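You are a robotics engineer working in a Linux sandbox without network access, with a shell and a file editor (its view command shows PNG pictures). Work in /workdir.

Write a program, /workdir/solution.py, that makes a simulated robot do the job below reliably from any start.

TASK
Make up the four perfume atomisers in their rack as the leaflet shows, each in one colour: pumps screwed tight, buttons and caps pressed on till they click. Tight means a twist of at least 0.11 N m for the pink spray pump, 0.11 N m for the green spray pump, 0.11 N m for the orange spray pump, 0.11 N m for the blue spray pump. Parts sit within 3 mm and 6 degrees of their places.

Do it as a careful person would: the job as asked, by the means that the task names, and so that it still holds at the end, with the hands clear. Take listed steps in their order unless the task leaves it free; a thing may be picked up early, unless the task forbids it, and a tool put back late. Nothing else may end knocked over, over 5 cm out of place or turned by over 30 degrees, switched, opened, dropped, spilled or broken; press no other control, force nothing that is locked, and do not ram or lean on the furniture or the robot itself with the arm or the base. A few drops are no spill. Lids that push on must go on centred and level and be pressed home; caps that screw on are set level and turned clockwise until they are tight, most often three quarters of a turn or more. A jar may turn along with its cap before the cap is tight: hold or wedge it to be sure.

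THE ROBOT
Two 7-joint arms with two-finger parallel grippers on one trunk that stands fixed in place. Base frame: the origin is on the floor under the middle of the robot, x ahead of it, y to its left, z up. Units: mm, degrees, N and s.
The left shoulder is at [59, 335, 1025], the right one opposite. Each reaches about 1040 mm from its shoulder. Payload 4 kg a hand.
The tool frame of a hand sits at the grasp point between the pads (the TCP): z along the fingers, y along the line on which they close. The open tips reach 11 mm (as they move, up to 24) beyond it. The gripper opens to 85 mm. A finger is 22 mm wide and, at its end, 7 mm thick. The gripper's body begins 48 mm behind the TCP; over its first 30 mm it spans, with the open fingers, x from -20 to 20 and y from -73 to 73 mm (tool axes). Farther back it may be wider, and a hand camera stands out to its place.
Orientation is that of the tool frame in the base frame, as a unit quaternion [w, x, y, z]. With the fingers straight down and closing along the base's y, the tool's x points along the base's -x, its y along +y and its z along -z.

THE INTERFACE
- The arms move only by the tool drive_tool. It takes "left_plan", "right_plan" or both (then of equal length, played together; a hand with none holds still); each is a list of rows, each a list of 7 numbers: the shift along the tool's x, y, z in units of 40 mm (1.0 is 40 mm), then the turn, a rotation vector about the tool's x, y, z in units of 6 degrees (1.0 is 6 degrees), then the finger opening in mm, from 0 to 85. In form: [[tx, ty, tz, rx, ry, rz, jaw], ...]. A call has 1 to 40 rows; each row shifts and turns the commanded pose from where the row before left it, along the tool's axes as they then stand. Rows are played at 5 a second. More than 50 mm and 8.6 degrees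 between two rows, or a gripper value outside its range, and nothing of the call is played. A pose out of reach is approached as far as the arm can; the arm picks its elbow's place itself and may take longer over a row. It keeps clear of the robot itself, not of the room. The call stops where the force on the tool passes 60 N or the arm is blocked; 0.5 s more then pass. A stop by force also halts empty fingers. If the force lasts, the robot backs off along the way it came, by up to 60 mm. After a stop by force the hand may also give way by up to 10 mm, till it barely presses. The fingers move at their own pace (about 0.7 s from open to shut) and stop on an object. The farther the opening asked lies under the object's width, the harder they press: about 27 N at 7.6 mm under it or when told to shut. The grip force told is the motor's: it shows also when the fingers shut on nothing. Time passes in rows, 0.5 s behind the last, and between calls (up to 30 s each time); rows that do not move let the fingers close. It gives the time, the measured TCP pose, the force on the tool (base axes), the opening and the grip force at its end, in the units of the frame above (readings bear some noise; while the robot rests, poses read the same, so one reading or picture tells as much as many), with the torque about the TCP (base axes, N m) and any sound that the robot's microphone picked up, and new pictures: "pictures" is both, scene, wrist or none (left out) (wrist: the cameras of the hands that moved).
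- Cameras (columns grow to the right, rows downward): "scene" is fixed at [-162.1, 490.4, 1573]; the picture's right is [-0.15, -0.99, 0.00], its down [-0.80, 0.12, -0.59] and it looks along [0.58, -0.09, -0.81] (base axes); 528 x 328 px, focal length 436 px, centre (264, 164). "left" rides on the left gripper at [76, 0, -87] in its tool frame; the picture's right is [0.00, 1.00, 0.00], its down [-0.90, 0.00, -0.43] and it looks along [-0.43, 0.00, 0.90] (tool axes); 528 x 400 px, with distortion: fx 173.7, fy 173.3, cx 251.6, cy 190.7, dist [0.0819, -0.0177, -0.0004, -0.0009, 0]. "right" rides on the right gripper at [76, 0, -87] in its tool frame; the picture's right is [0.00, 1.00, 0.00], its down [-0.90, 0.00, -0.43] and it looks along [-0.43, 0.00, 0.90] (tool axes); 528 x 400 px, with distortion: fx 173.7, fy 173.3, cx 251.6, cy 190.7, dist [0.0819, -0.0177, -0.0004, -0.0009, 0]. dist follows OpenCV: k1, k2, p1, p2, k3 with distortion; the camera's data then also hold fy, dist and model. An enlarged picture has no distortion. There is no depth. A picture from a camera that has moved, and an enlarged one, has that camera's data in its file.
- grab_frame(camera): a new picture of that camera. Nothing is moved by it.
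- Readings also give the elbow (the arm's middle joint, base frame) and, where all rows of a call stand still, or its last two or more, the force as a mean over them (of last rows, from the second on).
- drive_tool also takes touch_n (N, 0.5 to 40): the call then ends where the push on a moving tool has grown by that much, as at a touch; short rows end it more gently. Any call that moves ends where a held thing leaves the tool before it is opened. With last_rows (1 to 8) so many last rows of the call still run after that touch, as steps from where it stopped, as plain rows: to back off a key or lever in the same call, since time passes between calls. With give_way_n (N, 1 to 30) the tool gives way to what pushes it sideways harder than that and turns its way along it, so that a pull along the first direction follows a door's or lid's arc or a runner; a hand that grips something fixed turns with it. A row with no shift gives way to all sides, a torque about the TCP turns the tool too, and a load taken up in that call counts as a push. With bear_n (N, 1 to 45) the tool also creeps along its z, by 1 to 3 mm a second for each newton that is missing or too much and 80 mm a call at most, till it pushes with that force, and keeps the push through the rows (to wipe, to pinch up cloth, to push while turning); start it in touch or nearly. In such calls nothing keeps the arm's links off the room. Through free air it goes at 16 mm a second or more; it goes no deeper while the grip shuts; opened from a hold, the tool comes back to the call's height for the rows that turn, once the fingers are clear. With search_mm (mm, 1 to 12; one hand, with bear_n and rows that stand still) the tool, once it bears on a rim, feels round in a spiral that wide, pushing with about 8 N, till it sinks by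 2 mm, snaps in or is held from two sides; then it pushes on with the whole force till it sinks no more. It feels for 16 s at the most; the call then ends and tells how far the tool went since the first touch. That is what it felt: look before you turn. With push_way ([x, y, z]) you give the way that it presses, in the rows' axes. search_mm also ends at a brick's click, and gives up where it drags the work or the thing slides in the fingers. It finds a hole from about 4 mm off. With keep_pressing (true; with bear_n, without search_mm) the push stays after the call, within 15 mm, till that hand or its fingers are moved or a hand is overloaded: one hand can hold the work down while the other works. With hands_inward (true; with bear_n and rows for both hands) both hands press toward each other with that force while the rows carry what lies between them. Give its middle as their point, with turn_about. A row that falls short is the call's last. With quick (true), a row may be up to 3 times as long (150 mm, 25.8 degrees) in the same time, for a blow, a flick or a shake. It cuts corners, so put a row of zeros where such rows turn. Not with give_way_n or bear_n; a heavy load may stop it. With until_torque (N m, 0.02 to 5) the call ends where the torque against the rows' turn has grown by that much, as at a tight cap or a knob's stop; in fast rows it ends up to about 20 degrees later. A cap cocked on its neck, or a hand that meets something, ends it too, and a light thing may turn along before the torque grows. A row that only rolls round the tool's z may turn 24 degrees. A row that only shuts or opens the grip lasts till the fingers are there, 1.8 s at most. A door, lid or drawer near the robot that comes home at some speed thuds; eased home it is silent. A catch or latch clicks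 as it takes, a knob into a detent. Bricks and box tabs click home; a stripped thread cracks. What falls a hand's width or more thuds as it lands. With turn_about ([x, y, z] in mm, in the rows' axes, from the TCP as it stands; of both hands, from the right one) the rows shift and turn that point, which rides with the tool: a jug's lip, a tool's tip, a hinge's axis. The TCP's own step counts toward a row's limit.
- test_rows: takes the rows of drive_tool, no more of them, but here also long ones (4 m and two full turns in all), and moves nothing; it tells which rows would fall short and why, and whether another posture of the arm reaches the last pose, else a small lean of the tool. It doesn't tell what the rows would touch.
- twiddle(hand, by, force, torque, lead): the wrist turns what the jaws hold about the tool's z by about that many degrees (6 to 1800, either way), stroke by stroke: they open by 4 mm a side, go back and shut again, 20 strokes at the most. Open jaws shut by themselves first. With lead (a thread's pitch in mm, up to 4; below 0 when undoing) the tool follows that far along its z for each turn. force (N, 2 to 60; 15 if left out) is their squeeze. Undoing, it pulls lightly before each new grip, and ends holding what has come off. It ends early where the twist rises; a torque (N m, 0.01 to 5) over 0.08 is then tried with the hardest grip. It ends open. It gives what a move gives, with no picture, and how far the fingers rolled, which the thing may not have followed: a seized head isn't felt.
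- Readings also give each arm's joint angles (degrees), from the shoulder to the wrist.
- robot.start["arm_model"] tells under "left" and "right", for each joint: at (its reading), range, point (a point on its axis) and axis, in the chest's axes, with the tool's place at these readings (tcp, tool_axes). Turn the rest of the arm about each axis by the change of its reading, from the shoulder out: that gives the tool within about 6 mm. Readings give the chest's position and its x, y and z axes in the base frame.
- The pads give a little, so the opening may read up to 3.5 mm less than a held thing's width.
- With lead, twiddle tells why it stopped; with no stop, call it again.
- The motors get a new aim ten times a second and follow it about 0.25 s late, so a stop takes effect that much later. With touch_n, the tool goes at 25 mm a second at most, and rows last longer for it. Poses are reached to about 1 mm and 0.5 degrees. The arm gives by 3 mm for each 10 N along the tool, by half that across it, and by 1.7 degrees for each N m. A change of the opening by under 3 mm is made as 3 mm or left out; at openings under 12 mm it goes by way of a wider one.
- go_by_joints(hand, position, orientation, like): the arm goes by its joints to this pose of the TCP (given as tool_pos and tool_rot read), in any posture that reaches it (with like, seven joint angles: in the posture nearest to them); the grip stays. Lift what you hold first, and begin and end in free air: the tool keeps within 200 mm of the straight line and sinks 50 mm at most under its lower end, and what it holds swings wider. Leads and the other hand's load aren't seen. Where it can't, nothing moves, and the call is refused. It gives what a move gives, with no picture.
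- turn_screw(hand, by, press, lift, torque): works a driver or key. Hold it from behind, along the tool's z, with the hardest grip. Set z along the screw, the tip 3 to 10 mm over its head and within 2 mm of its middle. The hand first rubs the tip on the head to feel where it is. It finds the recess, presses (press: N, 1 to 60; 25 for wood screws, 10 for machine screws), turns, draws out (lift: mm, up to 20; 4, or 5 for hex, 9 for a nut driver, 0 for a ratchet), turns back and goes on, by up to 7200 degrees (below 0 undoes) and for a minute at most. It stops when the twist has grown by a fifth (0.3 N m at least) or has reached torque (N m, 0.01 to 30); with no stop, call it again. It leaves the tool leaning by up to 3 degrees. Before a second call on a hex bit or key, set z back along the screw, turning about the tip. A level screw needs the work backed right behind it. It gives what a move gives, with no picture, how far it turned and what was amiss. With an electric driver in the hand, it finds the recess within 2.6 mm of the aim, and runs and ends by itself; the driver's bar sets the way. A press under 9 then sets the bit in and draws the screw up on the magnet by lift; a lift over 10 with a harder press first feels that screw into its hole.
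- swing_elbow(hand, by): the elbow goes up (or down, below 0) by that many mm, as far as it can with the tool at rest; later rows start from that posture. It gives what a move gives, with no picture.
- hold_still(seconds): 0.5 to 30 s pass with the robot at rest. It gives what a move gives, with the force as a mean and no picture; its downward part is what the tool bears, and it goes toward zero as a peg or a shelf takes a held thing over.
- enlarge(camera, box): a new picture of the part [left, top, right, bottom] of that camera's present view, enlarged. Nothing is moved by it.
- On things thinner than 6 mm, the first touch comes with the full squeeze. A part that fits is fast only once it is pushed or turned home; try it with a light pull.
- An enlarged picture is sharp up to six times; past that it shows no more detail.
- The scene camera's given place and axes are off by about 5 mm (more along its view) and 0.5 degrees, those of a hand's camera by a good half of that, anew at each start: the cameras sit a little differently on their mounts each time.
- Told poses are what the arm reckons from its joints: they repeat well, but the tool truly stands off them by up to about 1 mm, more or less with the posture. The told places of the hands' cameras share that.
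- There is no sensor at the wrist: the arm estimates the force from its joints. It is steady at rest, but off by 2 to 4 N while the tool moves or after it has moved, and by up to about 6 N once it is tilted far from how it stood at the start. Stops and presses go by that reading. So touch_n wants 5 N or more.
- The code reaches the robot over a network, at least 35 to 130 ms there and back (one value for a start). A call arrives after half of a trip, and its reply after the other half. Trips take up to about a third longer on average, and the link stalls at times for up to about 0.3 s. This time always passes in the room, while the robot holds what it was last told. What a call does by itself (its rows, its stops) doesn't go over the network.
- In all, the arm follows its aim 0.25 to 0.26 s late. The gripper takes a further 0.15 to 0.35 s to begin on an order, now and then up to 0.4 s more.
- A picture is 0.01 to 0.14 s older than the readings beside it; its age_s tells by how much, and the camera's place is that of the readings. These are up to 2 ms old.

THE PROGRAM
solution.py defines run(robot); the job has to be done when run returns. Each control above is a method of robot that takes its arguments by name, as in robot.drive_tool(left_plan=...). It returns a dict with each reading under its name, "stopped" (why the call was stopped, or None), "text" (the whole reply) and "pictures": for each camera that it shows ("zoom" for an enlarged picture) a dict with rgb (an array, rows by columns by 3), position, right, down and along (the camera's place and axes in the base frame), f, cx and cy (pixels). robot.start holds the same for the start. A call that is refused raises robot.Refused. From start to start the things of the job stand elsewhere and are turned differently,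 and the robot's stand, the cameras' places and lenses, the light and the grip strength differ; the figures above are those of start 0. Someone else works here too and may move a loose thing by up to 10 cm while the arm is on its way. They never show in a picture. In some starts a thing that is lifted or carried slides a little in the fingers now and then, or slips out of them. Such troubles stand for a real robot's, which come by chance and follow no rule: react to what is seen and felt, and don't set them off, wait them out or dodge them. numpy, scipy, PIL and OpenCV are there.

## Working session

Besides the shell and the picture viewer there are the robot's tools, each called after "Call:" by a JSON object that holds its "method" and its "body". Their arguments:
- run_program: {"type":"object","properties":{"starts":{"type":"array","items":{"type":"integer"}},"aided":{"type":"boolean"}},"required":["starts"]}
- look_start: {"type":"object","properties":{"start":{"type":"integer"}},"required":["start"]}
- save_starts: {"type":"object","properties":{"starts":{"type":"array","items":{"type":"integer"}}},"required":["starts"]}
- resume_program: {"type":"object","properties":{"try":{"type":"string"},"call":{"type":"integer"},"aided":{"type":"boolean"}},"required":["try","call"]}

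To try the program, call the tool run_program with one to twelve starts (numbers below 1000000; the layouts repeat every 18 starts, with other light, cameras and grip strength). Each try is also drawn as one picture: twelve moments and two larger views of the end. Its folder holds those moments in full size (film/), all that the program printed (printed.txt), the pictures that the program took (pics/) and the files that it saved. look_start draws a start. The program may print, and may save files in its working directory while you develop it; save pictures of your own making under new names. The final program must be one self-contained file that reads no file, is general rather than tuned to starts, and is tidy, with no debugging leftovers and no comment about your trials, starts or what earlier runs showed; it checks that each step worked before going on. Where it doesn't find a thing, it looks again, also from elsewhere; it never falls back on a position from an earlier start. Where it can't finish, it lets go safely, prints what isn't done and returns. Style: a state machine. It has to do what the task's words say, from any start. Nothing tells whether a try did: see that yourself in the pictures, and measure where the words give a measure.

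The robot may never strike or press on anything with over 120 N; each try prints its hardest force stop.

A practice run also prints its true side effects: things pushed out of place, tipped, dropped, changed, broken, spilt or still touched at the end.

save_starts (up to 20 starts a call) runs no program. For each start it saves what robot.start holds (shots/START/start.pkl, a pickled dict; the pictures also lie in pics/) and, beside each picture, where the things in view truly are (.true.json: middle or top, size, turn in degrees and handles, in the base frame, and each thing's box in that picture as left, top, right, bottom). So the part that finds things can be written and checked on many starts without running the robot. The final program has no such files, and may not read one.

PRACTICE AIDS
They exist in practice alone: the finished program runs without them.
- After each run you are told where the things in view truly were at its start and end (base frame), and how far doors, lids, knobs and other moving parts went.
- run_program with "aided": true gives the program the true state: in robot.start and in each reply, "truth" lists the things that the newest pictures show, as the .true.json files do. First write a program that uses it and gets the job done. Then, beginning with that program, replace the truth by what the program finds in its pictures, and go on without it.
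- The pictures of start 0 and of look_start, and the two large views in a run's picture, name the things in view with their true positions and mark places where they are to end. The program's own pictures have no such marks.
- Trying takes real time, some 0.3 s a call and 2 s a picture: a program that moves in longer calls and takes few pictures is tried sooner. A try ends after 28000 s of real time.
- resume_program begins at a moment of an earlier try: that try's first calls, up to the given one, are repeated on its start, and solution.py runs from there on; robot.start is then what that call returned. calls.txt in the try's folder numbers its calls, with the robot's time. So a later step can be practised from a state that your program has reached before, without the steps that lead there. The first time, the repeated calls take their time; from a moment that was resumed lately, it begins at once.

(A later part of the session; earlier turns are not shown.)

```bash
cd /workdir; cat src/20_arm.py src/30_view.py src/35_fit.py
```

```text
# ---------------------------------------------------------------- arms

ROW_UNITS = np.array([40.0, 40.0, 40.0, 6.0, 6.0, 6.0])


class Chain:
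    """Kinematics of one arm, built from the robot's own arm model."""

    ELBOW_SWINGS = (-50, -35, -20, 0, 20, 35, 50)

    def __init__(self, model, chest):
        points = np.array(model["point"], float)
        axes = unit(model["axis"])
        tool = shift(*model["tcp"])
        tool[:3, :3] = Rotation.from_matrix(np.array(model["tool_axes"], float).T).as_matrix()
        for i, reading in enumerate(model["at"]):
            back = shift(*points[i]) @ twist([0, 0, 0, *(-axes[i] * reading)]) @ shift(*-points[i])
            points[i + 1:] = apply(back, points[i + 1:])
            axes[i + 1:] = axes[i + 1:] @ back[:3, :3].T
            tool = back @ tool
        self.points, self.axes, self.tool = points + chest, axes, shift(*chest) @ tool
        self.limits = np.array(model["range"], float)
        self.limits[3, 1] += 6.0    # the elbow's bend follows from the pose, so it needs no room for doubt
        self.signs = np.sign(axes.sum(axis=1))
        self.shoulder = np.array([*self.points[0, :2], self.points[1, 2]])
        self.upper = points[3, 2] - points[1, 2]
        self.fore = points[5, 2] - points[3, 2]
        self.hand = tool[2, 3] - points[5, 2]

    def forward(self, joints):
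        """The tool's pose and the Jacobian."""
        rotation, origin = np.eye(3), np.zeros(3)
        axes, points = np.empty((7, 3)), np.empty((7, 3))
        for i, angle in enumerate(np.radians(joints)):
            axes[i], points[i] = rotation @ self.axes[i], rotation @ self.points[i] + origin
            step = cv2.Rodrigues(axes[i] * angle)[0]
            rotation, origin = step @ rotation, step @ (origin - points[i]) + points[i]
        pose = np.eye(4)
        pose[:3, :3], pose[:3, 3] = rotation @ self.tool[:3, :3], rotation @ self.tool[:3, 3] + origin
        return pose, np.vstack([np.cross(axes, pose[:3, 3] - points).T, axes.T])

    def wrist(self, pose):
        return pose[:3, 3] - self.hand * pose[:3, 2]

    def slack(self, pose):
        """How much farther the arm could stretch, or fold, at a tool pose."""
        span = math.dist(self.wrist(pose), self.shoulder)
        return min(self.upper + self.fore - span, span - 275.0)

    def margin(self, joints, jacobian=None):
        """Roughly the degrees to the nearest joint limit, singular posture or hanging elbow."""
        jacobian = self.forward(joints)[1] if jacobian is None else jacobian
        weakest = np.linalg.svd(jacobian / np.array([[500.0]] * 3 + [[1.0]] * 3), compute_uv=False)[-1]
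        return min((joints - self.limits[:, 0]).min(), (self.limits[:, 1] - joints).min(),
                   300.0 * weakest - 5.0, 100.0 - abs(joints[1]))

    def postures(self, pose):
        """Approximate elbow-up joint angles for a pose, the most comfortable first."""
        if self.slack(pose) < 2.0:
            return []
        reach = self.wrist(pose) - self.shoulder
        span, along = np.linalg.norm(reach), unit(reach)
        foot = (self.upper ** 2 - self.fore ** 2 + span ** 2) / (2 * span)
        above = unit(UP - along * along[2])
        found = []
        for swing in self.ELBOW_SWINGS:
            out = cv2.Rodrigues(along * math.radians(swing))[0] @ above
            elbow = along * foot + out * math.sqrt(self.upper ** 2 - foot ** 2)
            frame, angles = np.eye(3), []
            for link, sense in ((elbow, np.sign(elbow[:2] @ reach[:2])), (reach - elbow, 1), (pose[:3, 2], 1)):
                local = frame.T @ link
                angles += [heading(sense * local), sense * angle_between(local, UP)]
                frame = frame @ (turn("z", angles[-2]) @ turn("y", angles[-1]))[:3, :3]
            angles.append(heading((frame.T @ pose[:3, :3] @ self.tool[:3, :3].T)[:, 0]))
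            joints = np.array(angles) * self.signs
            margin = self.margin(joints)
            if margin > 3.0:
                found.append((min(margin, 20.0) - 0.25 * abs(swing), joints))
        return [joints for _, joints in sorted(found, key=lambda item: -item[0])]

    def follow(self, joints, poses):
        """The joints after the controller has tracked these poses, and their least margin on the way."""
        joints, least = np.array(joints, float), 90.0
        for goal in poses:
            for _ in range(2):
                pose, jacobian = self.forward(joints)
                spin = cv2.Rodrigues(goal[:3, :3] @ pose[:3, :3].T)[0].ravel()
                error = np.concatenate([goal[:3, 3] - pose[:3, 3], spin])
                joints += np.degrees(jacobian.T @ np.linalg.solve(jacobian @ jacobian.T + 1e-9 * np.eye(6), error))
            least = min(least, self.margin(joints, jacobian))
            if least < -10.0:
                break
        return joints, least


class Arm:
    """One arm with its gripper and camera; keeps track of the pose that it was last told."""

    def __init__(self, robot, side, readings):
        self.robot, self.side, self.readings = robot, side, readings
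        self.chain = Chain(robot.start["arm_model"][side], np.array(robot.start["chest position"], float))
        self.aim = self.pose
        self.jaw = min(OPEN, self.gap)
        self.camera_errors = []
        self.sounds = ""

    def read(self, name):
        return self.readings[f"{self.side}_{name}"]

    @property
    def pose(self):
        w, x, y, z = self.read("tool_rot")
        pose = shift(*self.read("tool_pos"))
        pose[:3, :3] = Rotation.from_quat([x, y, z, w]).as_matrix()
        return pose

    @property
    def joints(self):
        return np.array(self.read("joint angles"), float)

    @property
    def gap(self):
        return float(self.read("finger_gap"))

    @property
    def clicked(self):
        return "snap" in self.sounds

    @property
    def camera_error(self):
        return np.median(self.camera_errors, axis=0) if self.camera_errors else np.zeros(3)

    def call(self, control, **arguments):
        try:
            reply = getattr(self.robot, control)(**arguments)
        except self.robot.Refused as refusal:
            raise Setback(f"{control} was refused: {refusal}") from refusal
        self.readings.update(reply)
        self.sounds += "".join(line for line in reply["text"].splitlines() if line.startswith("heard"))
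        return reply

    def play(self, poses, **options):
        """Play one row for each pose. Returns why the arm stopped, or None."""
        for first in range(0, len(poses), 40):
            rows = []
            for pose in poses[first:first + 40]:
                step = inverse(self.aim) @ pose
                move = np.r_[step[:3, 3].round(1), rotation_vector(step).round(2)]    # the controller's resolution
                rows.append([*(move / ROW_UNITS).tolist(), float(self.jaw)])
                self.aim = self.aim @ twist(move)
            stopped = self.call("drive_tool", **{f"{self.side}_plan": rows}, **options)["stopped"]
            if stopped:
                self.aim = self.pose
                return stopped
        return None

    def move(self, poses):
        """Play poses through free air, and check that the hand arrived."""
        stopped = self.play(poses)
        if stopped:
            raise Setback(f"the {self.side} arm was stopped: {stopped}")
        if self.is_off(2.5, 1.0):
            self.rest()
        if self.is_off(2.5, 1.0):
            self.aim = self.pose
            if self.play(between(self.aim, poses[-1])) or self.is_off(3.0, 1.5):
                self.aim = self.pose
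                raise Setback(f"the {self.side} arm fell short")

    def line(self, pose, step=30.0):
        self.move(between(self.aim, pose, step))

    def lower(self, pose, step, touch):
        """Go down to a pose until something is touched; returns by how much the hand stayed above it."""
        self.play(between(self.aim, pose, step), touch_n=touch)
        return self.pose[2, 3] - pose[2, 3]

    def press(self, force, **options):
        """Press straight down with a force."""
        self.play([self.aim] * 8, bear_n=force, push_way=(-UP @ self.aim[:3, :3]).tolist(), **options)
        self.aim = self.pose

    def press_till_click(self):
        for force in (14.0, 22.0, 30.0, 36.0):
            self.press(force)
            if self.clicked:
                break
        return self.clicked

    def is_off(self, length, angle):
        error = inverse(self.aim) @ self.pose
        return np.linalg.norm(error[:3, 3]) > length or np.linalg.norm(rotation_vector(error)) > angle

    def swing(self, pose, joints):
        """Go by the joints to a pose, in a chosen posture."""
        x, y, z, w = Rotation.from_matrix(pose[:3, :3]).as_quat().tolist()
        reply = self.call("go_by_joints", hand=self.side, position=pose[:3, 3].tolist(),
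                          orientation=[w, x, y, z], like=np.asarray(joints).tolist())
        self.aim = pose
        if reply["stopped"] or self.is_off(2.0, 1.0):
            self.aim = self.pose
        if reply["stopped"]:
            raise Setback(f"the {self.side} arm was stopped: {reply['stopped']}")

    def grip(self, opening):
        self.jaw = opening
        self.play([self.aim])

    def holds(self, width):
        return self.jaw < self.gap and -4.0 < self.gap - width < 2.5

    def rest(self, seconds=0.5):
        self.call("hold_still", seconds=seconds)

    def view(self, box):
        """An enlarged picture of a part of the hand camera's view."""
        picture = self.call("enlarge", camera=self.side, box=[int(round(v)) for v in box])["pictures"]["zoom"]
        return View(picture, self)

    def view_of(self, point, radius):
        """An enlarged picture that shows everything within `radius` of a point."""
        lens = self.robot.start["pictures"][self.side]
        x, y, depth = apply(inverse(self.pose @ CAMERA), point)
        square = (x * x + y * y) / depth ** 2
        scale = lens["f"] * (1 + lens["dist"][0] * square + lens["dist"][1] * square ** 2) / depth
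        rows, columns = lens["rgb"].shape[:2]
        height = np.clip(scale * radius * math.sqrt(1 + square), rows / 12, rows / 2)
        width = height * columns / rows
        u = np.clip(lens["cx"] + scale * x, width, columns - width)
        v = np.clip(lens["cy"] + scale * y, height, rows - height)
        return self.view([u - width, v - height, u + width, v + height])


# ---------------------------------------------------------------- pictures

# For each colour: its hue, the hue's tolerance, and the least saturation on plain ground and on wood.
COLOURS = {"pink": (338.0, 22.0, 0.14, 0.25), "green": (128.0, 42.0, 0.11, 0.15),
           "orange": (27.0, 14.0, 0.3, 0.62), "blue": (218.0, 26.0, 0.18, 0.2)}


def ramp(values, low, high):
    return np.clip((values - low) / (high - low), 0.0, 1.0)


class View:
    """An undistorted picture with its camera; a hand's view also knows where its fingers were."""

    def __init__(self, picture, arm=None):
        self.rgb = np.asarray(picture["rgb"], np.float32)
        self.f = picture["f"]
        self.centre = np.array([picture["cx"], picture["cy"]]) - 0.5
        self.camera = shift(*picture["position"])
        axes = np.array([picture["right"], picture["down"], picture["along"]], float).T
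        self.camera[:3, :3] = Rotation.from_matrix(axes).as_matrix()
        self.tool, self.gap = (arm.pose, arm.gap) if arm else (None, None)
        if arm:
            self.camera[:3, 3] += self.tool[:3, :3] @ arm.camera_error

    @property
    def eye(self):
        return self.camera[:3, 3]

    def project(self, points):
        local = (np.asarray(points, float) - self.eye) @ self.camera[:3, :3]
        return self.centre + self.f * local[..., :2] / np.maximum(local[..., 2:], 1.0)

    def on_level(self, pixels, z):
        """Where the lines of sight through these pixels meet the height z."""
        flat = (np.asarray(pixels, float) - self.centre) / self.f
        rays = np.concatenate([flat, np.ones_like(flat[..., :1])], axis=-1) @ self.camera[:3, :3].T
        return self.eye + rays * ((z - self.eye[2]) / np.minimum(rays[..., 2:], -1e-3))

    def scale(self, point):
        """Pixels for each millimetre at a point."""
        return self.f / max((point - self.eye) @ self.camera[:3, 2], 1.0)

    def sees(self, pixels, border=2.0):
        rows, columns = self.rgb.shape[:2]
        return np.all((pixels >= border) & (pixels <= np.array([columns, rows]) - 1 - border), axis=-1)

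    def sample(self, image, pixels):
        """Bilinear samples of an image at pixels given as an n x m x 2 array."""
        pixels = np.asarray(pixels, np.float32)
        return cv2.remap(image, pixels[..., 0], pixels[..., 1], cv2.INTER_LINEAR, borderMode=cv2.BORDER_REPLICATE)

    def at(self, image, points):
        """An image's values where these points appear."""
        return self.sample(image, self.project(points)[None])[0]

    def paint(self, clouds, grow=0):
        """A mask of what the convex hulls of these point clouds cover, grown by some pixels."""
        mask = np.zeros(self.rgb.shape[:2], np.uint8)
        for cloud in clouds:
            corners = cv2.convexHull(np.clip(self.project(cloud), -1e4, 1e4).astype(np.float32))
            cv2.fillConvexPoly(mask, np.round(corners * 16).astype(np.int32), 1, shift=4)
        return grown(mask, grow)

    @cached_property
    def fingers(self):
        return self.paint([] if self.tool is None else [apply(self.tool, cloud) for cloud in finger_clouds(self.gap)])

    @cached_property
    def tones(self):
        """Hue, saturation and brightness, after the colour cast is taken out."""
        smooth = cv2.GaussianBlur(self.rgb, (0, 0), 0.7)
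        top = smooth.max(axis=2)
        grey = (top > 60) & (top < 245) & (top - smooth.min(axis=2) < 0.25 * top)
        if grey.mean() > 0.1:
            cast = np.median(smooth[grey] / smooth[grey].mean(axis=1, keepdims=True), axis=0)
            smooth = smooth / cast.astype(np.float32)
        hue, saturation, brightness = cv2.split(cv2.cvtColor(smooth, cv2.COLOR_RGB2HSV))
        return hue, saturation * brightness / (brightness + 8.0), brightness

    def tint(self, colour, wood=0):
        """From 0 to 1, how surely each pixel has a colour; `wood` marks where the ground is wooden."""
        hue, saturation, _ = self.tones
        middle, tolerance, on_plain, on_wood = COLOURS[colour]
        least = np.where(wood, on_wood, on_plain)
        near = ramp(np.abs(wrap(hue - middle)), 1.2 * tolerance, 0.8 * tolerance)
        return (near * ramp(saturation, least - 0.05, least + 0.05)).astype(np.float32)

    @cached_property
    def glare(self):
        return ramp(self.rgb.max(axis=2), 235.0, 250.0)

    @cached_property
    def contrast(self):
        """Brightness and two colour differences, on a scale on which shade counts for little."""
        level = np.log(cv2.GaussianBlur(self.rgb, (0, 0), 0.7) + 20.0)
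        return level @ np.array([[0.2, 0.7, 0.4], [0.2, -0.7, 0.4], [0.2, 0.0, -0.8]], np.float32)

    def outline(self, cloud, count):
        """Points on the outline of a convex cloud, and their outward normals in the picture."""
        pixels = self.project(cloud)
        order = cv2.convexHull(pixels.astype(np.float32), returnPoints=False)[:, 0]
        order = np.append(order, order[0])
        sides = np.diff(pixels[order], axis=0)
        run = np.concatenate([[0], np.cumsum(np.linalg.norm(sides, axis=1))])
        places = (np.arange(count) + 0.5) / count * run[-1]
        points = np.column_stack([np.interp(places, run, cloud[order, k]) for k in range(3)])
        normals = unit(sides[np.minimum(np.searchsorted(run, places) - 1, len(sides) - 1)]) @ [[0, -1], [1, 0]]
        return points, normals

    def slopes(self, pixels, normals, offsets, image):
        """The slope of an image along each normal, at offsets that lie half a pixel apart."""
        lines = pixels[:, None] + offsets[:, None] * normals[:, None]
        across = (normals @ [[0, -1], [1, 0]])[:, None]
        profile = sum(self.sample(image, lines + side * across) for side in (-1.5, 0.0, 1.5)) / 3
        return gaussian_filter1d(profile, 2.0, axis=1, order=1)

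    def edges(self, pixels, normals, reach, image=None):
        """Along each normal, the offset of the strongest edge within `reach` pixels, and its strength.

        With an image of its own, only edges at which that image falls outward count.
        """
        offsets = np.arange(-reach - 3.0, reach + 3.01, 0.5)
        slope = self.slopes(pixels, normals, offsets, self.contrast if image is None else image)
        strength = np.linalg.norm(slope, axis=2) if image is None else np.maximum(-slope, 0.0)
        best = (strength * np.exp(-0.5 * (offsets / (reach + 1.0)) ** 2))[:, 5:-5].argmax(axis=1) + 5
        before, peak, after = (strength[np.arange(len(best)), best + k] for k in (-1, 0, 1))
        fine = np.clip(0.5 * (before - after) / np.minimum(before - 2 * peak + after, -1e-9), -1, 1)
        return offsets[best] + 0.5 * fine, peak


def grown(mask, pixels):
    return cv2.dilate(mask, cv2.getStructuringElement(cv2.MORPH_ELLIPSE, (2 * round(pixels) + 1,) * 2))


def shrunk(mask, pixels):
    return 1 - grown(1 - mask, pixels)


# ---------------------------------------------------------------- fitting models to pictures

def hidden(points, eye, bodies, margin):
    """Which points lie behind one of the bodies, given as (solid, pose) pairs."""
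    steps = np.concatenate([np.arange(1.5, 30.0, 1.5), np.arange(30.0, 130.0, 3.0)])
    rays = points[:, None] + unit(eye - points)[:, None] * steps[:, None]
    covered = np.zeros(len(points), bool)
    for solid, pose in bodies:
        covered |= solid.distance(apply(inverse(pose), rays)).min(axis=1) < margin
    return covered


def contour(view, solids, pose, blockers=()):
    """The visible outline of a thing: points in space and their normals in the picture."""
    outlines = []
    for solid in solids:
        points, normals = view.outline(apply(pose, solid.cloud), int(np.clip(12 * math.sqrt(solid.half_x), 24, 100)))
        others = [(other, pose) for other in solids if other is not solid and other.top > other.bottom]
        in_hand = apply(inverse(view.tool), points)
        between_fingers = (np.abs(in_hand[:, 1]) < view.gap / 2 + 2.0) & (np.linalg.norm(in_hand, axis=1) < 70.0)
        keep = view.sees(view.project(points), 5.0) & (between_fingers | (view.at(view.fingers, points) == 0))
        keep &= ~hidden(points, view.eye, others, 0.1) & ~hidden(points, view.eye, blockers, 1.0)
        outlines.append((points[keep], normals[keep]))
    return tuple(np.vstack(pieces) for pieces in zip(*outlines))


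def solve_edges(view, points, normals, offsets, weights, frame, prior, spread, tolerance):
    """The small move, in `frame`, that puts model points on their edges; `prior` is the move made so far."""
    local = apply(inverse(frame), points)
    pixels = view.project(points)
    jacobian = np.column_stack([
        ((view.project(apply(frame @ twist(0.01 * axis), local)) - pixels) * normals).sum(axis=1) / 0.01
        for axis in np.eye(6)])
    stiffness = 1.0 / np.maximum(spread, 1e-3) ** 2
    move = np.zeros(6)
    for width in (4, 2, 1, 1, 1):
        weight = weights / (1 + ((offsets - jacobian @ move) / (width * tolerance)) ** 2) / 2.0 ** 2
        move = np.linalg.solve((jacobian.T * weight) @ jacobian + np.diag(stiffness),
                               (jacobian.T * weight) @ offsets - stiffness * prior)
    return move, offsets - jacobian @ move


def slide_onto_edges(view, solids, pose, reach, blockers=()):
    """The pose, moved level by up to `reach`, at which most of the outline lies on strong edges."""
    points, normals = contour(view, solids, pose, blockers)
    if len(points) < 12:
        return pose
    middle = points.mean(axis=0)
    span = math.ceil(reach * view.scale(middle))
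    padded = np.pad(cv2.GaussianBlur(view.contrast, (0, 0), 0.25 * view.scale(middle)),
                    ((span, span), (span, span), (0, 0)), mode="edge")
    slope_y, slope_x = np.gradient(padded, axis=(0, 1))
    votes = np.zeros((2 * span + 1, 2 * span + 1))
    for (u, v), (nx, ny) in zip(np.round(view.project(points)).astype(int), normals):
        window = np.s_[v:v + 2 * span + 1, u:u + 2 * span + 1]
        votes += np.sqrt(np.linalg.norm(slope_x[window] * nx + slope_y[window] * ny, axis=2))
    step = np.array(np.unravel_index(votes.argmax(), votes.shape))[::-1] - span
    return shift(*(view.on_level(view.project(middle) + step, middle[2]) - middle)) @ pose


def fit(view, solids, pose, frame, spread, reaches=(2.0, 1.2, 0.7, 0.5), blockers=()):
    """Move a model onto its edges, within `spread` along and about the axes of `frame`.

    Returns the pose and the share of the outline that lies on an edge.
    """
    scale, total, support = view.scale(frame[:3, 3]), np.zeros(6), 0.0
    for reach in reaches:
        points, normals = contour(view, solids, pose, blockers)
        if len(points) < 12:
            return pose, 0.0
        offsets, strengths = view.edges(view.project(points), normals, max(reach * scale, 2.0))
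        weights = np.minimum(strengths / 0.015, 1.0)
        move, misses = solve_edges(view, points, normals, offsets, weights, frame, total, spread,
                                   max(0.5, reach * scale / 6))
        total += move
        pose = frame @ twist(move) @ inverse(frame) @ pose
        support = float(np.mean(weights * (np.abs(misses) < max(1.0, 0.3 * scale))))
    return pose, support


def locate(view, solids, pose, blockers):
    """The level move that puts a standing thing on its edges, and the share of its outline that lies on one."""
    middle = apply(pose, np.vstack([solid.cloud for solid in solids]).mean(axis=0))
    seen = slide_onto_edges(view, solids, pose, 6.0, blockers)
    seen, support = fit(view, solids, seen, shift(*middle), [3, 3, 0, 0, 0, 0.5], blockers=blockers)
    return seen @ inverse(pose), support


def locate_stack(view, parts, blockers):
    """The same for parts that stand on one another."""
    base = parts[0].pose
    solids = [solid.raised(part.pose[2, 3] - base[2, 3]) for part in parts for solid in part.kind.shown]
    return locate(view, solids, base, blockers)


def seen_in_hand(view, kind, held):
    """A held part's pose in the tool frame. It counts as sunk or tilted only where that matches clearly better."""
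    frame = hand_pose(apply(view.tool, [0, 0, PINCH]), hand_angles(view.tool)[0], 0.0)

    def best_fit(drops, tilts):
        spread = [1.5, 0.5, 3.0 * any(drops), 0.0, 6.0 * any(tilts), 0.5]
        starts = [frame @ twist([0, 0, drop, 0, tilt, 0]) @ inverse(frame) @ view.tool @ held
                  for drop, tilt in itertools.product(drops, tilts)]
        return max((fit(view, kind.shown, start, frame, spread, (3.0, 2.0, 1.2, 0.7, 0.5)) for start in starts),
                   key=lambda found: found[1])

    fits = [best_fit([0], [0]), best_fit([0, 5, 10], [0]), best_fit([0, 5, 10], [0, -12, 12, -24, 24])]
    enough = max(max(support for _, support in fits) - 0.22, 0.45)
    return next((inverse(view.tool) @ pose for pose, support in fits if support >= enough), held)


def camera_offset(view):
    """How far the hand's camera sits from its given place, from the open finger tips; None if they are unclear."""
    offset, scale, darkness = np.zeros(3), view.scale(view.tool[:3, 3]), -view.contrast[..., 0]
    for reach in (4.0, 2.5, 1.2, 0.6, 0.6):
        outlines = [view.outline(apply(view.tool, cloud + offset), 120) for cloud in pad_clouds(view.gap)]
        points, normals = (np.vstack(pieces) for pieces in zip(*outlines))
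        x, y, z = (apply(inverse(view.tool), points) - offset - [0, 0, tip_reach(view.gap)]).T
        keep = (z > -6) | ((np.abs(y) < view.gap / 2 + 0.1) & (x < 0) & (z > -33))
        keep &= view.sees(view.project(points), 5)
        offsets, strengths = view.edges(view.project(points[keep]), normals[keep], reach * scale, darkness)
        weights = np.minimum(strengths / 0.02, 1.0)
        move, misses = solve_edges(view, points[keep], normals[keep], offsets, weights, view.tool,
                                   np.r_[offset, 0, 0, 0], [3, 3, 3, 0, 0, 0], max(0.5, reach * scale / 6))
        offset += move[:3]
    return -offset if np.mean(weights * (np.abs(misses) < 0.8)) > 0.75 else None
```

```bash
cd /workdir; cat src/40_bench.py src/50_find.py
```

```text
# ---------------------------------------------------------------- the work board

USUAL_BOARD_HEIGHT = 758.0    # only the first guess; the rack's size in the pictures gives the true height
POCKETS = (-96.0, -32.0, 32.0, 96.0)
POCKET_Y, DOT_Y = 38.0, 7.0
TABLE = block(900, 600, -80, -18)
BOARD = block(365, 170, -18, 0)
RACK = Solid(135, 37.5, 5, 0, 28, y=30)
STAND = block(98, 13, 0, 45, x=260.5, y=20)
BATTENS = [block(81, 47, 0, 13, y=30), block(144, 22, 0, 13, y=30)]
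LEAFLET = block(260, 100, -18, 270, y=308)
DOTS = [cylinder(7, RACK.top, RACK.top, x=x, y=DOT_Y) for x in POCKETS]
RIMS = [block(14.6, 14.6, RACK.top, RACK.top, x=x, y=POCKET_Y) for x in POCKETS]
FLOORS = [block(6, 6, 0, 10, x=x, y=POCKET_Y) for x in POCKETS]
GROUNDS = (*FLOORS, STAND, RACK, BOARD, TABLE)    # what a part can rest on


class Bench:
    """The work board and what is on it. Its frame has x along the rack and y away from the robot."""

    def __init__(self, pose, colours=()):
        self.pose = pose
        self.colours = colours    # of the rack's dots, from left to right
        self.loose = []
        self.fitted = []

    def local(self, points):
        return apply(inverse(self.pose), points)

    def pocket(self, colour):
        """The pose of a colour's vial in its pocket."""
        floor = FLOORS[self.colours.index(colour)]
        return self.pose @ shift(floor.x, floor.y, floor.top)

    def atomiser(self, colour):
        """The parts of a colour that are in the rack."""
        return [part for part in self.fitted if part.colour == colour]

    def ground(self, point):
        local = self.local(point)
        return next((solid for solid in GROUNDS if solid.side_distance(local) < 0), TABLE)

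    def height(self, ground):
        return self.pose[2, 3] + ground.top

    def under(self, point):
        return np.array([point[0], point[1], self.height(self.ground(point))])

    def covers(self, point):
        """Whether a point lies where a part could be."""
        x, y, _ = self.local(point)
        return abs(x) < 620 and -290 < y < (195 if abs(x) < 280 else 290)

    def bodies(self, but=()):
        return [body for part in self.loose + self.fitted if part not in but for body in part.bodies]

    def obstacles(self, but=(), support=None):
        """The fixtures and the parts. Fingers may come close to a support, so that one counts as a little lower."""
        return self.bodies(but) + [(solid, lifted(self.pose, -6.0 * (solid is support)))
                                   for solid in (TABLE, BOARD, RACK, STAND, LEAFLET, *BATTENS)]

    def find(self, colour, kind):
        """The most trustworthy sighting of a loose part, or None."""
        sightings = [part for part in self.loose if part.colour == colour and part.kind is kind]
        return max(sightings, key=lambda part: part.score + 0.03 * part.detail, default=None)

    def note(self, part):
        """Keep a sighting in place of those that it overlaps, unless the same thing was seen better before."""
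        near = [other for other in self.loose
                if apart(other.middle, part.middle) < 0.8 * (other.kind.radius + part.kind.radius)]
        if not any(other.colour == part.colour and other.detail > 1.5 * part.detail for other in near):
            self.loose = [other for other in self.loose if other not in near] + [part]

    def forget(self, part):
        self.loose = [other for other in self.loose if other is not part]


def clearance(points, bodies, enough=20.0):
    """The least distance between some points and some bodies, up to `enough`."""
    low, high = points.min(axis=0) - enough, points.max(axis=0) + enough
    least = enough
    for solid, pose in bodies:
        corners = apply(pose, solid.corners)
        if (corners.max(axis=0) > low).all() and (corners.min(axis=0) < high).all():
            near = points[points[:, 2] < corners[:, 2].max() + enough]
            least = solid.distance((near - pose[:3, 3]) @ pose[:3, :3]).min(initial=least)
    return least


# ---------------------------------------------------------------- finding the rack

def blobs(view, mask, z):
    """The patches of a mask: for each its pixels, its place at the height z and its area in square mm."""
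    count, labels, stats, centres = cv2.connectedComponentsWithStats(mask.astype(np.uint8))
    for k in range(1, count):
        if stats[k, cv2.CC_STAT_AREA] >= 10:
            point = view.on_level(centres[k], z)
            yield labels == k, point, stats[k, cv2.CC_STAT_AREA] / view.scale(point) ** 2


def dot_colours(view, pose):
    """The colours of the rack's dots from left to right, or None if they don't all show."""
    ring = np.array([toward(angle) for angle in range(0, 360, 30)])
    shown = np.zeros((len(DOTS), len(COLOURS)))
    for i, dot in enumerate(DOTS):
        inside, around = (apply(pose, radius * ring + [dot.x, dot.y, dot.top]) for radius in (4.0, 11.0))
        step = np.median(view.at(view.contrast, inside), axis=0) - np.median(view.at(view.contrast, around), axis=0)
        if view.sees(view.project(inside)).all() and np.linalg.norm(step) > 0.08:
            shown[i] = [view.at(view.tint(colour), inside).mean() for colour in COLOURS]
    order = max(itertools.permutations(range(len(COLOURS))), key=lambda order: shown[range(len(DOTS)), order].sum())
    return [list(COLOURS)[k] for k in order] if shown[range(len(DOTS)), order].min() > 0.4 else None


def guess_racks(view):
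    """Poses of the board that put a row of colour dots on dark wood, each with a score."""
    z = USUAL_BOARD_HEIGHT + RACK.top
    dots = [point for colour in COLOURS for _, point, area in blobs(view, view.tint(colour, True) > 0.5, z)
            if 40 < area < 320 and 350 < np.linalg.norm(point[:2]) < 1000]
    hue, saturation, _ = view.tones
    wood = ((np.abs(wrap(hue - 15.0)) < 25.0) & (saturation > 0.15) & (saturation < 0.65)).astype(np.float32)
    top = np.vstack([grid((-128, 128), (y, y), (RACK.top, RACK.top), 16.0) for y in (-2, 18, 60)])
    for (a, b), (left, right) in itertools.product(itertools.permutations(dots, 2), itertools.combinations(POCKETS, 2)):
        if abs(apart(a, b) / (right - left) - 1) < 0.1 and toward(heading(b - a) + 90.0) @ a > 0:
            pose = shift(*(a + b) / 2) @ turn("z", heading(b - a)) @ shift(-(left + right) / 2, -DOT_Y, -RACK.top)
            points = apply(pose, top)
            wooden = np.mean(view.at(wood, points) * view.sees(view.project(points)))
            found = sum(any(apart(apply(pose, [x, DOT_Y, 0]), dot) < 8 for dot in dots) for x in POCKETS)
            if found >= 3 and wooden > 0.5:
                yield found + 2 * wooden + (right - left) / 1000, pose


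# ---------------------------------------------------------------- finding parts

def ways_to_rest(bench, view, pixel, area):
    """Each kind and stance of a part that could show at this pixel with this area, with poses to try."""
    for kind, ground in itertools.product(KINDS, GROUNDS):
        if ground is STAND or ground in FLOORS:
            stances = [UPRIGHT] if kind is (PUMP if ground is STAND else VIAL) else []
        else:
            stances = [LYING] if kind is PUMP else [UPRIGHT, LYING]
        for stance in stances if area > 0.5 * kind.radius * kind.height else []:
            point = view.on_level(pixel, bench.height(ground) + (kind.radius if stance == LYING else kind.height / 2))
            if bench.ground(point) is ground:
                if stance == LYING:
                    yaws = range(0, 180 if len(kind.coloured) == 1 else 360, 15)
                else:
                    yaws = range(0, 90, 10) if kind is VIAL else [0]
                yield kind, [resting(kind, stance, bench.under(point), yaw) for yaw in yaws]


def match(view, evidence, part, patch):
    """Slide a part's silhouette over a patch of evidence (1 for it, -1 against); returns the area that it explains."""
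    rim = max(2, round(2.5 * view.scale(part.middle)))
    pixels = [view.project(cloud) for cloud in part.clouds]
    corner = np.floor(np.vstack(pixels).min(axis=0)) - rim - 1
    size = (np.ceil(np.vstack(pixels).max(axis=0)) - corner + rim + 2).astype(int)
    fine = np.zeros(3 * size[::-1], np.uint8)
    for outline in pixels:
        corners = cv2.convexHull(((outline - corner) * 3 + 1).astype(np.float32))
        cv2.fillConvexPoly(fine, np.round(corners * 16).astype(np.int32), 255, shift=4)
    inside = cv2.resize(fine, tuple(size), interpolation=cv2.INTER_AREA).astype(np.float32) / 255
    left, top, width, height = patch
    first = np.minimum([left, top], [left + width, top + height] - size) - rim
    extent = np.maximum([left + width, top + height], np.array([left, top]) + size) + rim - first
    window = cv2.warpAffine(evidence, np.float32([[1, 0, -first[0]], [0, 1, -first[1]]]), tuple(extent))
    gains = (cv2.matchTemplate(window, inside, cv2.TM_CCORR)
             - cv2.matchTemplate(np.maximum(window, 0), grown(inside, rim) - inside, cv2.TM_CCORR))
    _, gain, _, place = cv2.minMaxLoc(gains)
    middle = part.middle
    part.pose = shift(*(view.on_level(view.project(middle) + first + place - corner, middle[2]) - middle)) @ part.pose
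    return gain


def settle(view, part, blockers=(), reaches=(2.0, 1.2, 0.7, 0.5)):
    """Move a resting part onto its edges; returns the share of its outline that lies on an edge."""
    turns = part.kind is VIAL or part.stance == LYING
    part.pose, support = fit(view, part.kind.coloured, part.pose, shift(*part.middle), [4, 4, 0, 0, 0, 10 * turns],
                             reaches, blockers)
    return support


def is_hollow(view, part):
    """Whether the upper end of a standing button or cap shows the rim of an opening."""
    centre = np.append(part.middle[:2], part.middle[2] + part.kind.height / 2)
    radii = np.arange(0.5, part.kind.radius - 1.0, 0.15)
    rays = np.array([toward(angle) for angle in range(0, 360, 10)])
    profile = view.sample(view.contrast, view.project(centre + radii[:, None] * rays[:, None]))
    steps = np.linalg.norm(gaussian_filter1d(profile, 1.5, axis=1, order=1), axis=2)
    return np.median(maximum_filter1d(steps, 5, axis=1)[:, 4:-6], axis=0).max() > 0.03


def explain(view, bench, colour, evidence, patch, point, area):
    """The part that best explains a patch of colour, or None."""
    box = cv2.boundingRect(patch.astype(np.uint8))
    gains = {}
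    for kind, poses in ways_to_rest(bench, view, view.project(point), area):
        tries = [Part(colour, kind, pose, detail=view.scale(point)) for pose in poses]
        gain, part = max(((match(view, evidence, part, box), part) for part in tries), key=lambda pair: pair[0])
        if not hidden(part.middle[None], view.eye, [(STAND, bench.pose), (RACK, bench.pose)], -2.0)[0]:
            gains[part] = gain
    best = max(gains.values(), default=0.0)
    rivals = [part for part, gain in gains.items() if gain > max(0.6 * best, 0.0)]
    for part in rivals:
        support = settle(view, part)
        filled = np.maximum(evidence, 0)[view.paint(part.clouds) > 0]
        part.score = (gains[part] / best * filled.sum() / max(len(filled), 1) + support) / 2
        part.score += (0.1 * (part.kind is PUMP) if part.stance == UPRIGHT else -0.15 / part.detail)
    return max(rivals, key=lambda part: part.score, default=None)


def spot_parts(view, bench):
    """The loose parts that a view shows."""
    margin = 3.0 * view.f / (view.eye[2] - bench.pose[2, 3])
    known = [cloud for part in bench.fitted for cloud in part.clouds] + [apply(bench.pose, dot.cloud) for dot in DOTS]
    free = 1 - (view.paint(known, 1.5 * margin) | grown(view.fingers, 2))
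    wood = view.paint([apply(bench.pose, solid.cloud) for solid in (RACK, STAND, *BATTENS)], 2 * margin)
    wood |= view.paint([apply(bench.pose, BOARD.cloud)], 2 * margin) - shrunk(
        view.paint([apply(bench.pose, BOARD.cloud[BOARD.cloud[:, 2] == BOARD.top])]), margin)
    tints = {colour: view.tint(colour, wood) for colour in COLOURS}
    plain = 1 - np.minimum(sum(tints.values()) + view.glare, 1.0)
    parts = []
    for colour, tint in tints.items():
        evidence = (tint - 0.6 * plain) * free
        for _ in range(2):
            for patch, point, area in list(blobs(view, evidence > 0, bench.pose[2, 3] + 15.0)):
                part = None
                if 50 < area < 6000 and bench.covers(point):
                    part = explain(view, bench, colour, evidence, patch, point, area)
                if part is None or part.score < 0.4:
                    evidence[patch] = 0
                    continue
                evidence[view.paint(part.clouds, 2.5 * view.scale(point)) > 0] = 0
                outline = np.vstack(part.clouds)
                if view.sees(view.project(outline), 0).all() and view.at(view.fingers, outline).mean() < 0.05:
                    if part.kind in (BUTTON, CAP) and part.stance == UPRIGHT and part.detail > 3 and is_hollow(view, part):
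                        part.pose = reversed_pose(part)
                    parts.append(part)
    return sorted(parts, key=lambda part: part.score)


def colour_share(view, part):
    """How much of a part's silhouette shows its colour, or glare; 1 if the view doesn't show that place."""
    silhouette = (view.paint(part.clouds) > 0) & (view.fingers == 0)
    if not view.sees(view.project(np.vstack(part.clouds))).all() or not silhouette.any():
        return 1.0
    return np.maximum(view.tint(part.colour), 0.5 * view.glare)[silhouette].mean()


def found_again(view, part, blockers):
    """A part as a new view shows it, close to where it was."""
    seen = replace(part, pose=slide_onto_edges(view, part.kind.coloured, part.pose, 4.5, blockers))
    if settle(view, seen, blockers) < 0.35 or colour_share(view, seen) < 0.4:
        raise Setback("it is no longer where it was")
    return seen


def take_in(view, bench):
    """Bring the bench's list of loose parts up to date with a view."""
    for part in list(bench.loose):
        if colour_share(view, part) < 0.15 and not hidden(part.middle[None], view.eye, bench.obstacles([part]), 2.0)[0]:
            bench.forget(part)
    for part in spot_parts(view, bench):
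        bench.note(part)


# ---------------------------------------------------------------- labels and nozzles

def open_sides(part, eye, turns, bodies):
    """Of these turns of a standing part about its axis, those at which an eye would see its mark."""
    normals = np.array([toward(heading(-part.pose[:3, 1]) + angle) for angle in turns])
    points = apply(part.pose, [0, 0, part.kind.mark[0]]) + part.kind.radius * normals
    seen = ((normals * unit(eye - points)).sum(axis=1) > 0.3) & ~hidden(points, eye, bodies, 0.5 * part.kind.mark[1])
    return [angle for angle, shows in zip(turns, seen) if shows]


def label_strength(view, pose):
    """From 0 to 1, how clearly a vial at this pose shows lettering on its front."""
    z, half = VIAL.mark
    face = grid((-half, half), (-VIAL.radius,) * 2, (z - half, z + half), 0.5)
    level = view.at(view.contrast[..., 0], apply(pose, face)).reshape(math.isqrt(len(face)), -1)
    ink = cv2.morphologyEx(level, cv2.MORPH_BLACKHAT, np.ones((9, 9), np.uint8))
    return float(ramp(np.percentile(ink, 90), 0.015, 0.115))


def nozzle_strength(view, colour, pose):
    """From 0 to 1, how much colour is missing where the white nozzle of a button at this pose would be."""
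    hue, saturation, _ = view.tones
    purity = (saturation * np.cos(np.radians(hue - COLOURS[colour][0]))).astype(np.float32)
    z, half = BUTTON.mark
    nozzle = grid((-half, half), (-BUTTON.radius - NOZZLE.top,) * 2, (z - half, z + half), half / 2)
    usual = max(np.median(view.at(purity, apply(pose, nozzle - 4.2 * UP))), 0.1)
    return float(np.clip(1 - view.at(purity, apply(pose, nozzle)).mean() / usual, 0, 1))


def fit_nozzle(view, part, angle):
    """A button's turn, made more exact on the edges of its nozzle where these show well."""
    frame = part.pose @ turn("z", angle) @ shift(z=BUTTON.mark[0])
    guess = frame @ shift(y=-BUTTON.radius) @ turn("x", 90)
    seen, support = fit(view, [NOZZLE], guess, frame, [0, 0, 0.5, 0, 0, 10], (1.0, 0.7, 0.5, 0.4))
    return angle + rotation_vector(seen @ inverse(guess))[2] if support > 0.7 else angle


def find_mark(view, part, turns):
    """The turn of a standing part about its axis that puts its front where the view shows its mark, or None."""
    poses = [part.pose @ turn("z", angle) for angle in turns]
    strengths = np.array([label_strength(view, pose) if part.kind is VIAL else nozzle_strength(view, part.colour, pose)
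                          for pose in poses])
    if strengths.max(initial=0.0) < 0.45:
        return None
    offsets = wrap(np.array(turns) - turns[strengths.argmax()])
    weights = np.maximum(strengths - 0.5 * strengths.max(), 0) * (np.abs(offsets) < 30)
    angle = turns[strengths.argmax()] + np.average(offsets, weights=weights)
    return angle if part.kind is VIAL else fit_nozzle(view, part, angle)


def points_backward(view, part):
    """Whether a lying button's nozzle, which is nearer its top, shows near the end that was taken for its bottom."""
    def palest(pose):
        return max(nozzle_strength(view, part.colour, pose @ turn("z", angle)) for angle in range(0, 360, 10)
                   if -(pose @ turn("z", angle))[2, 1] > 0.3)
    return palest(reversed_pose(part)) > palest(part.pose)
```

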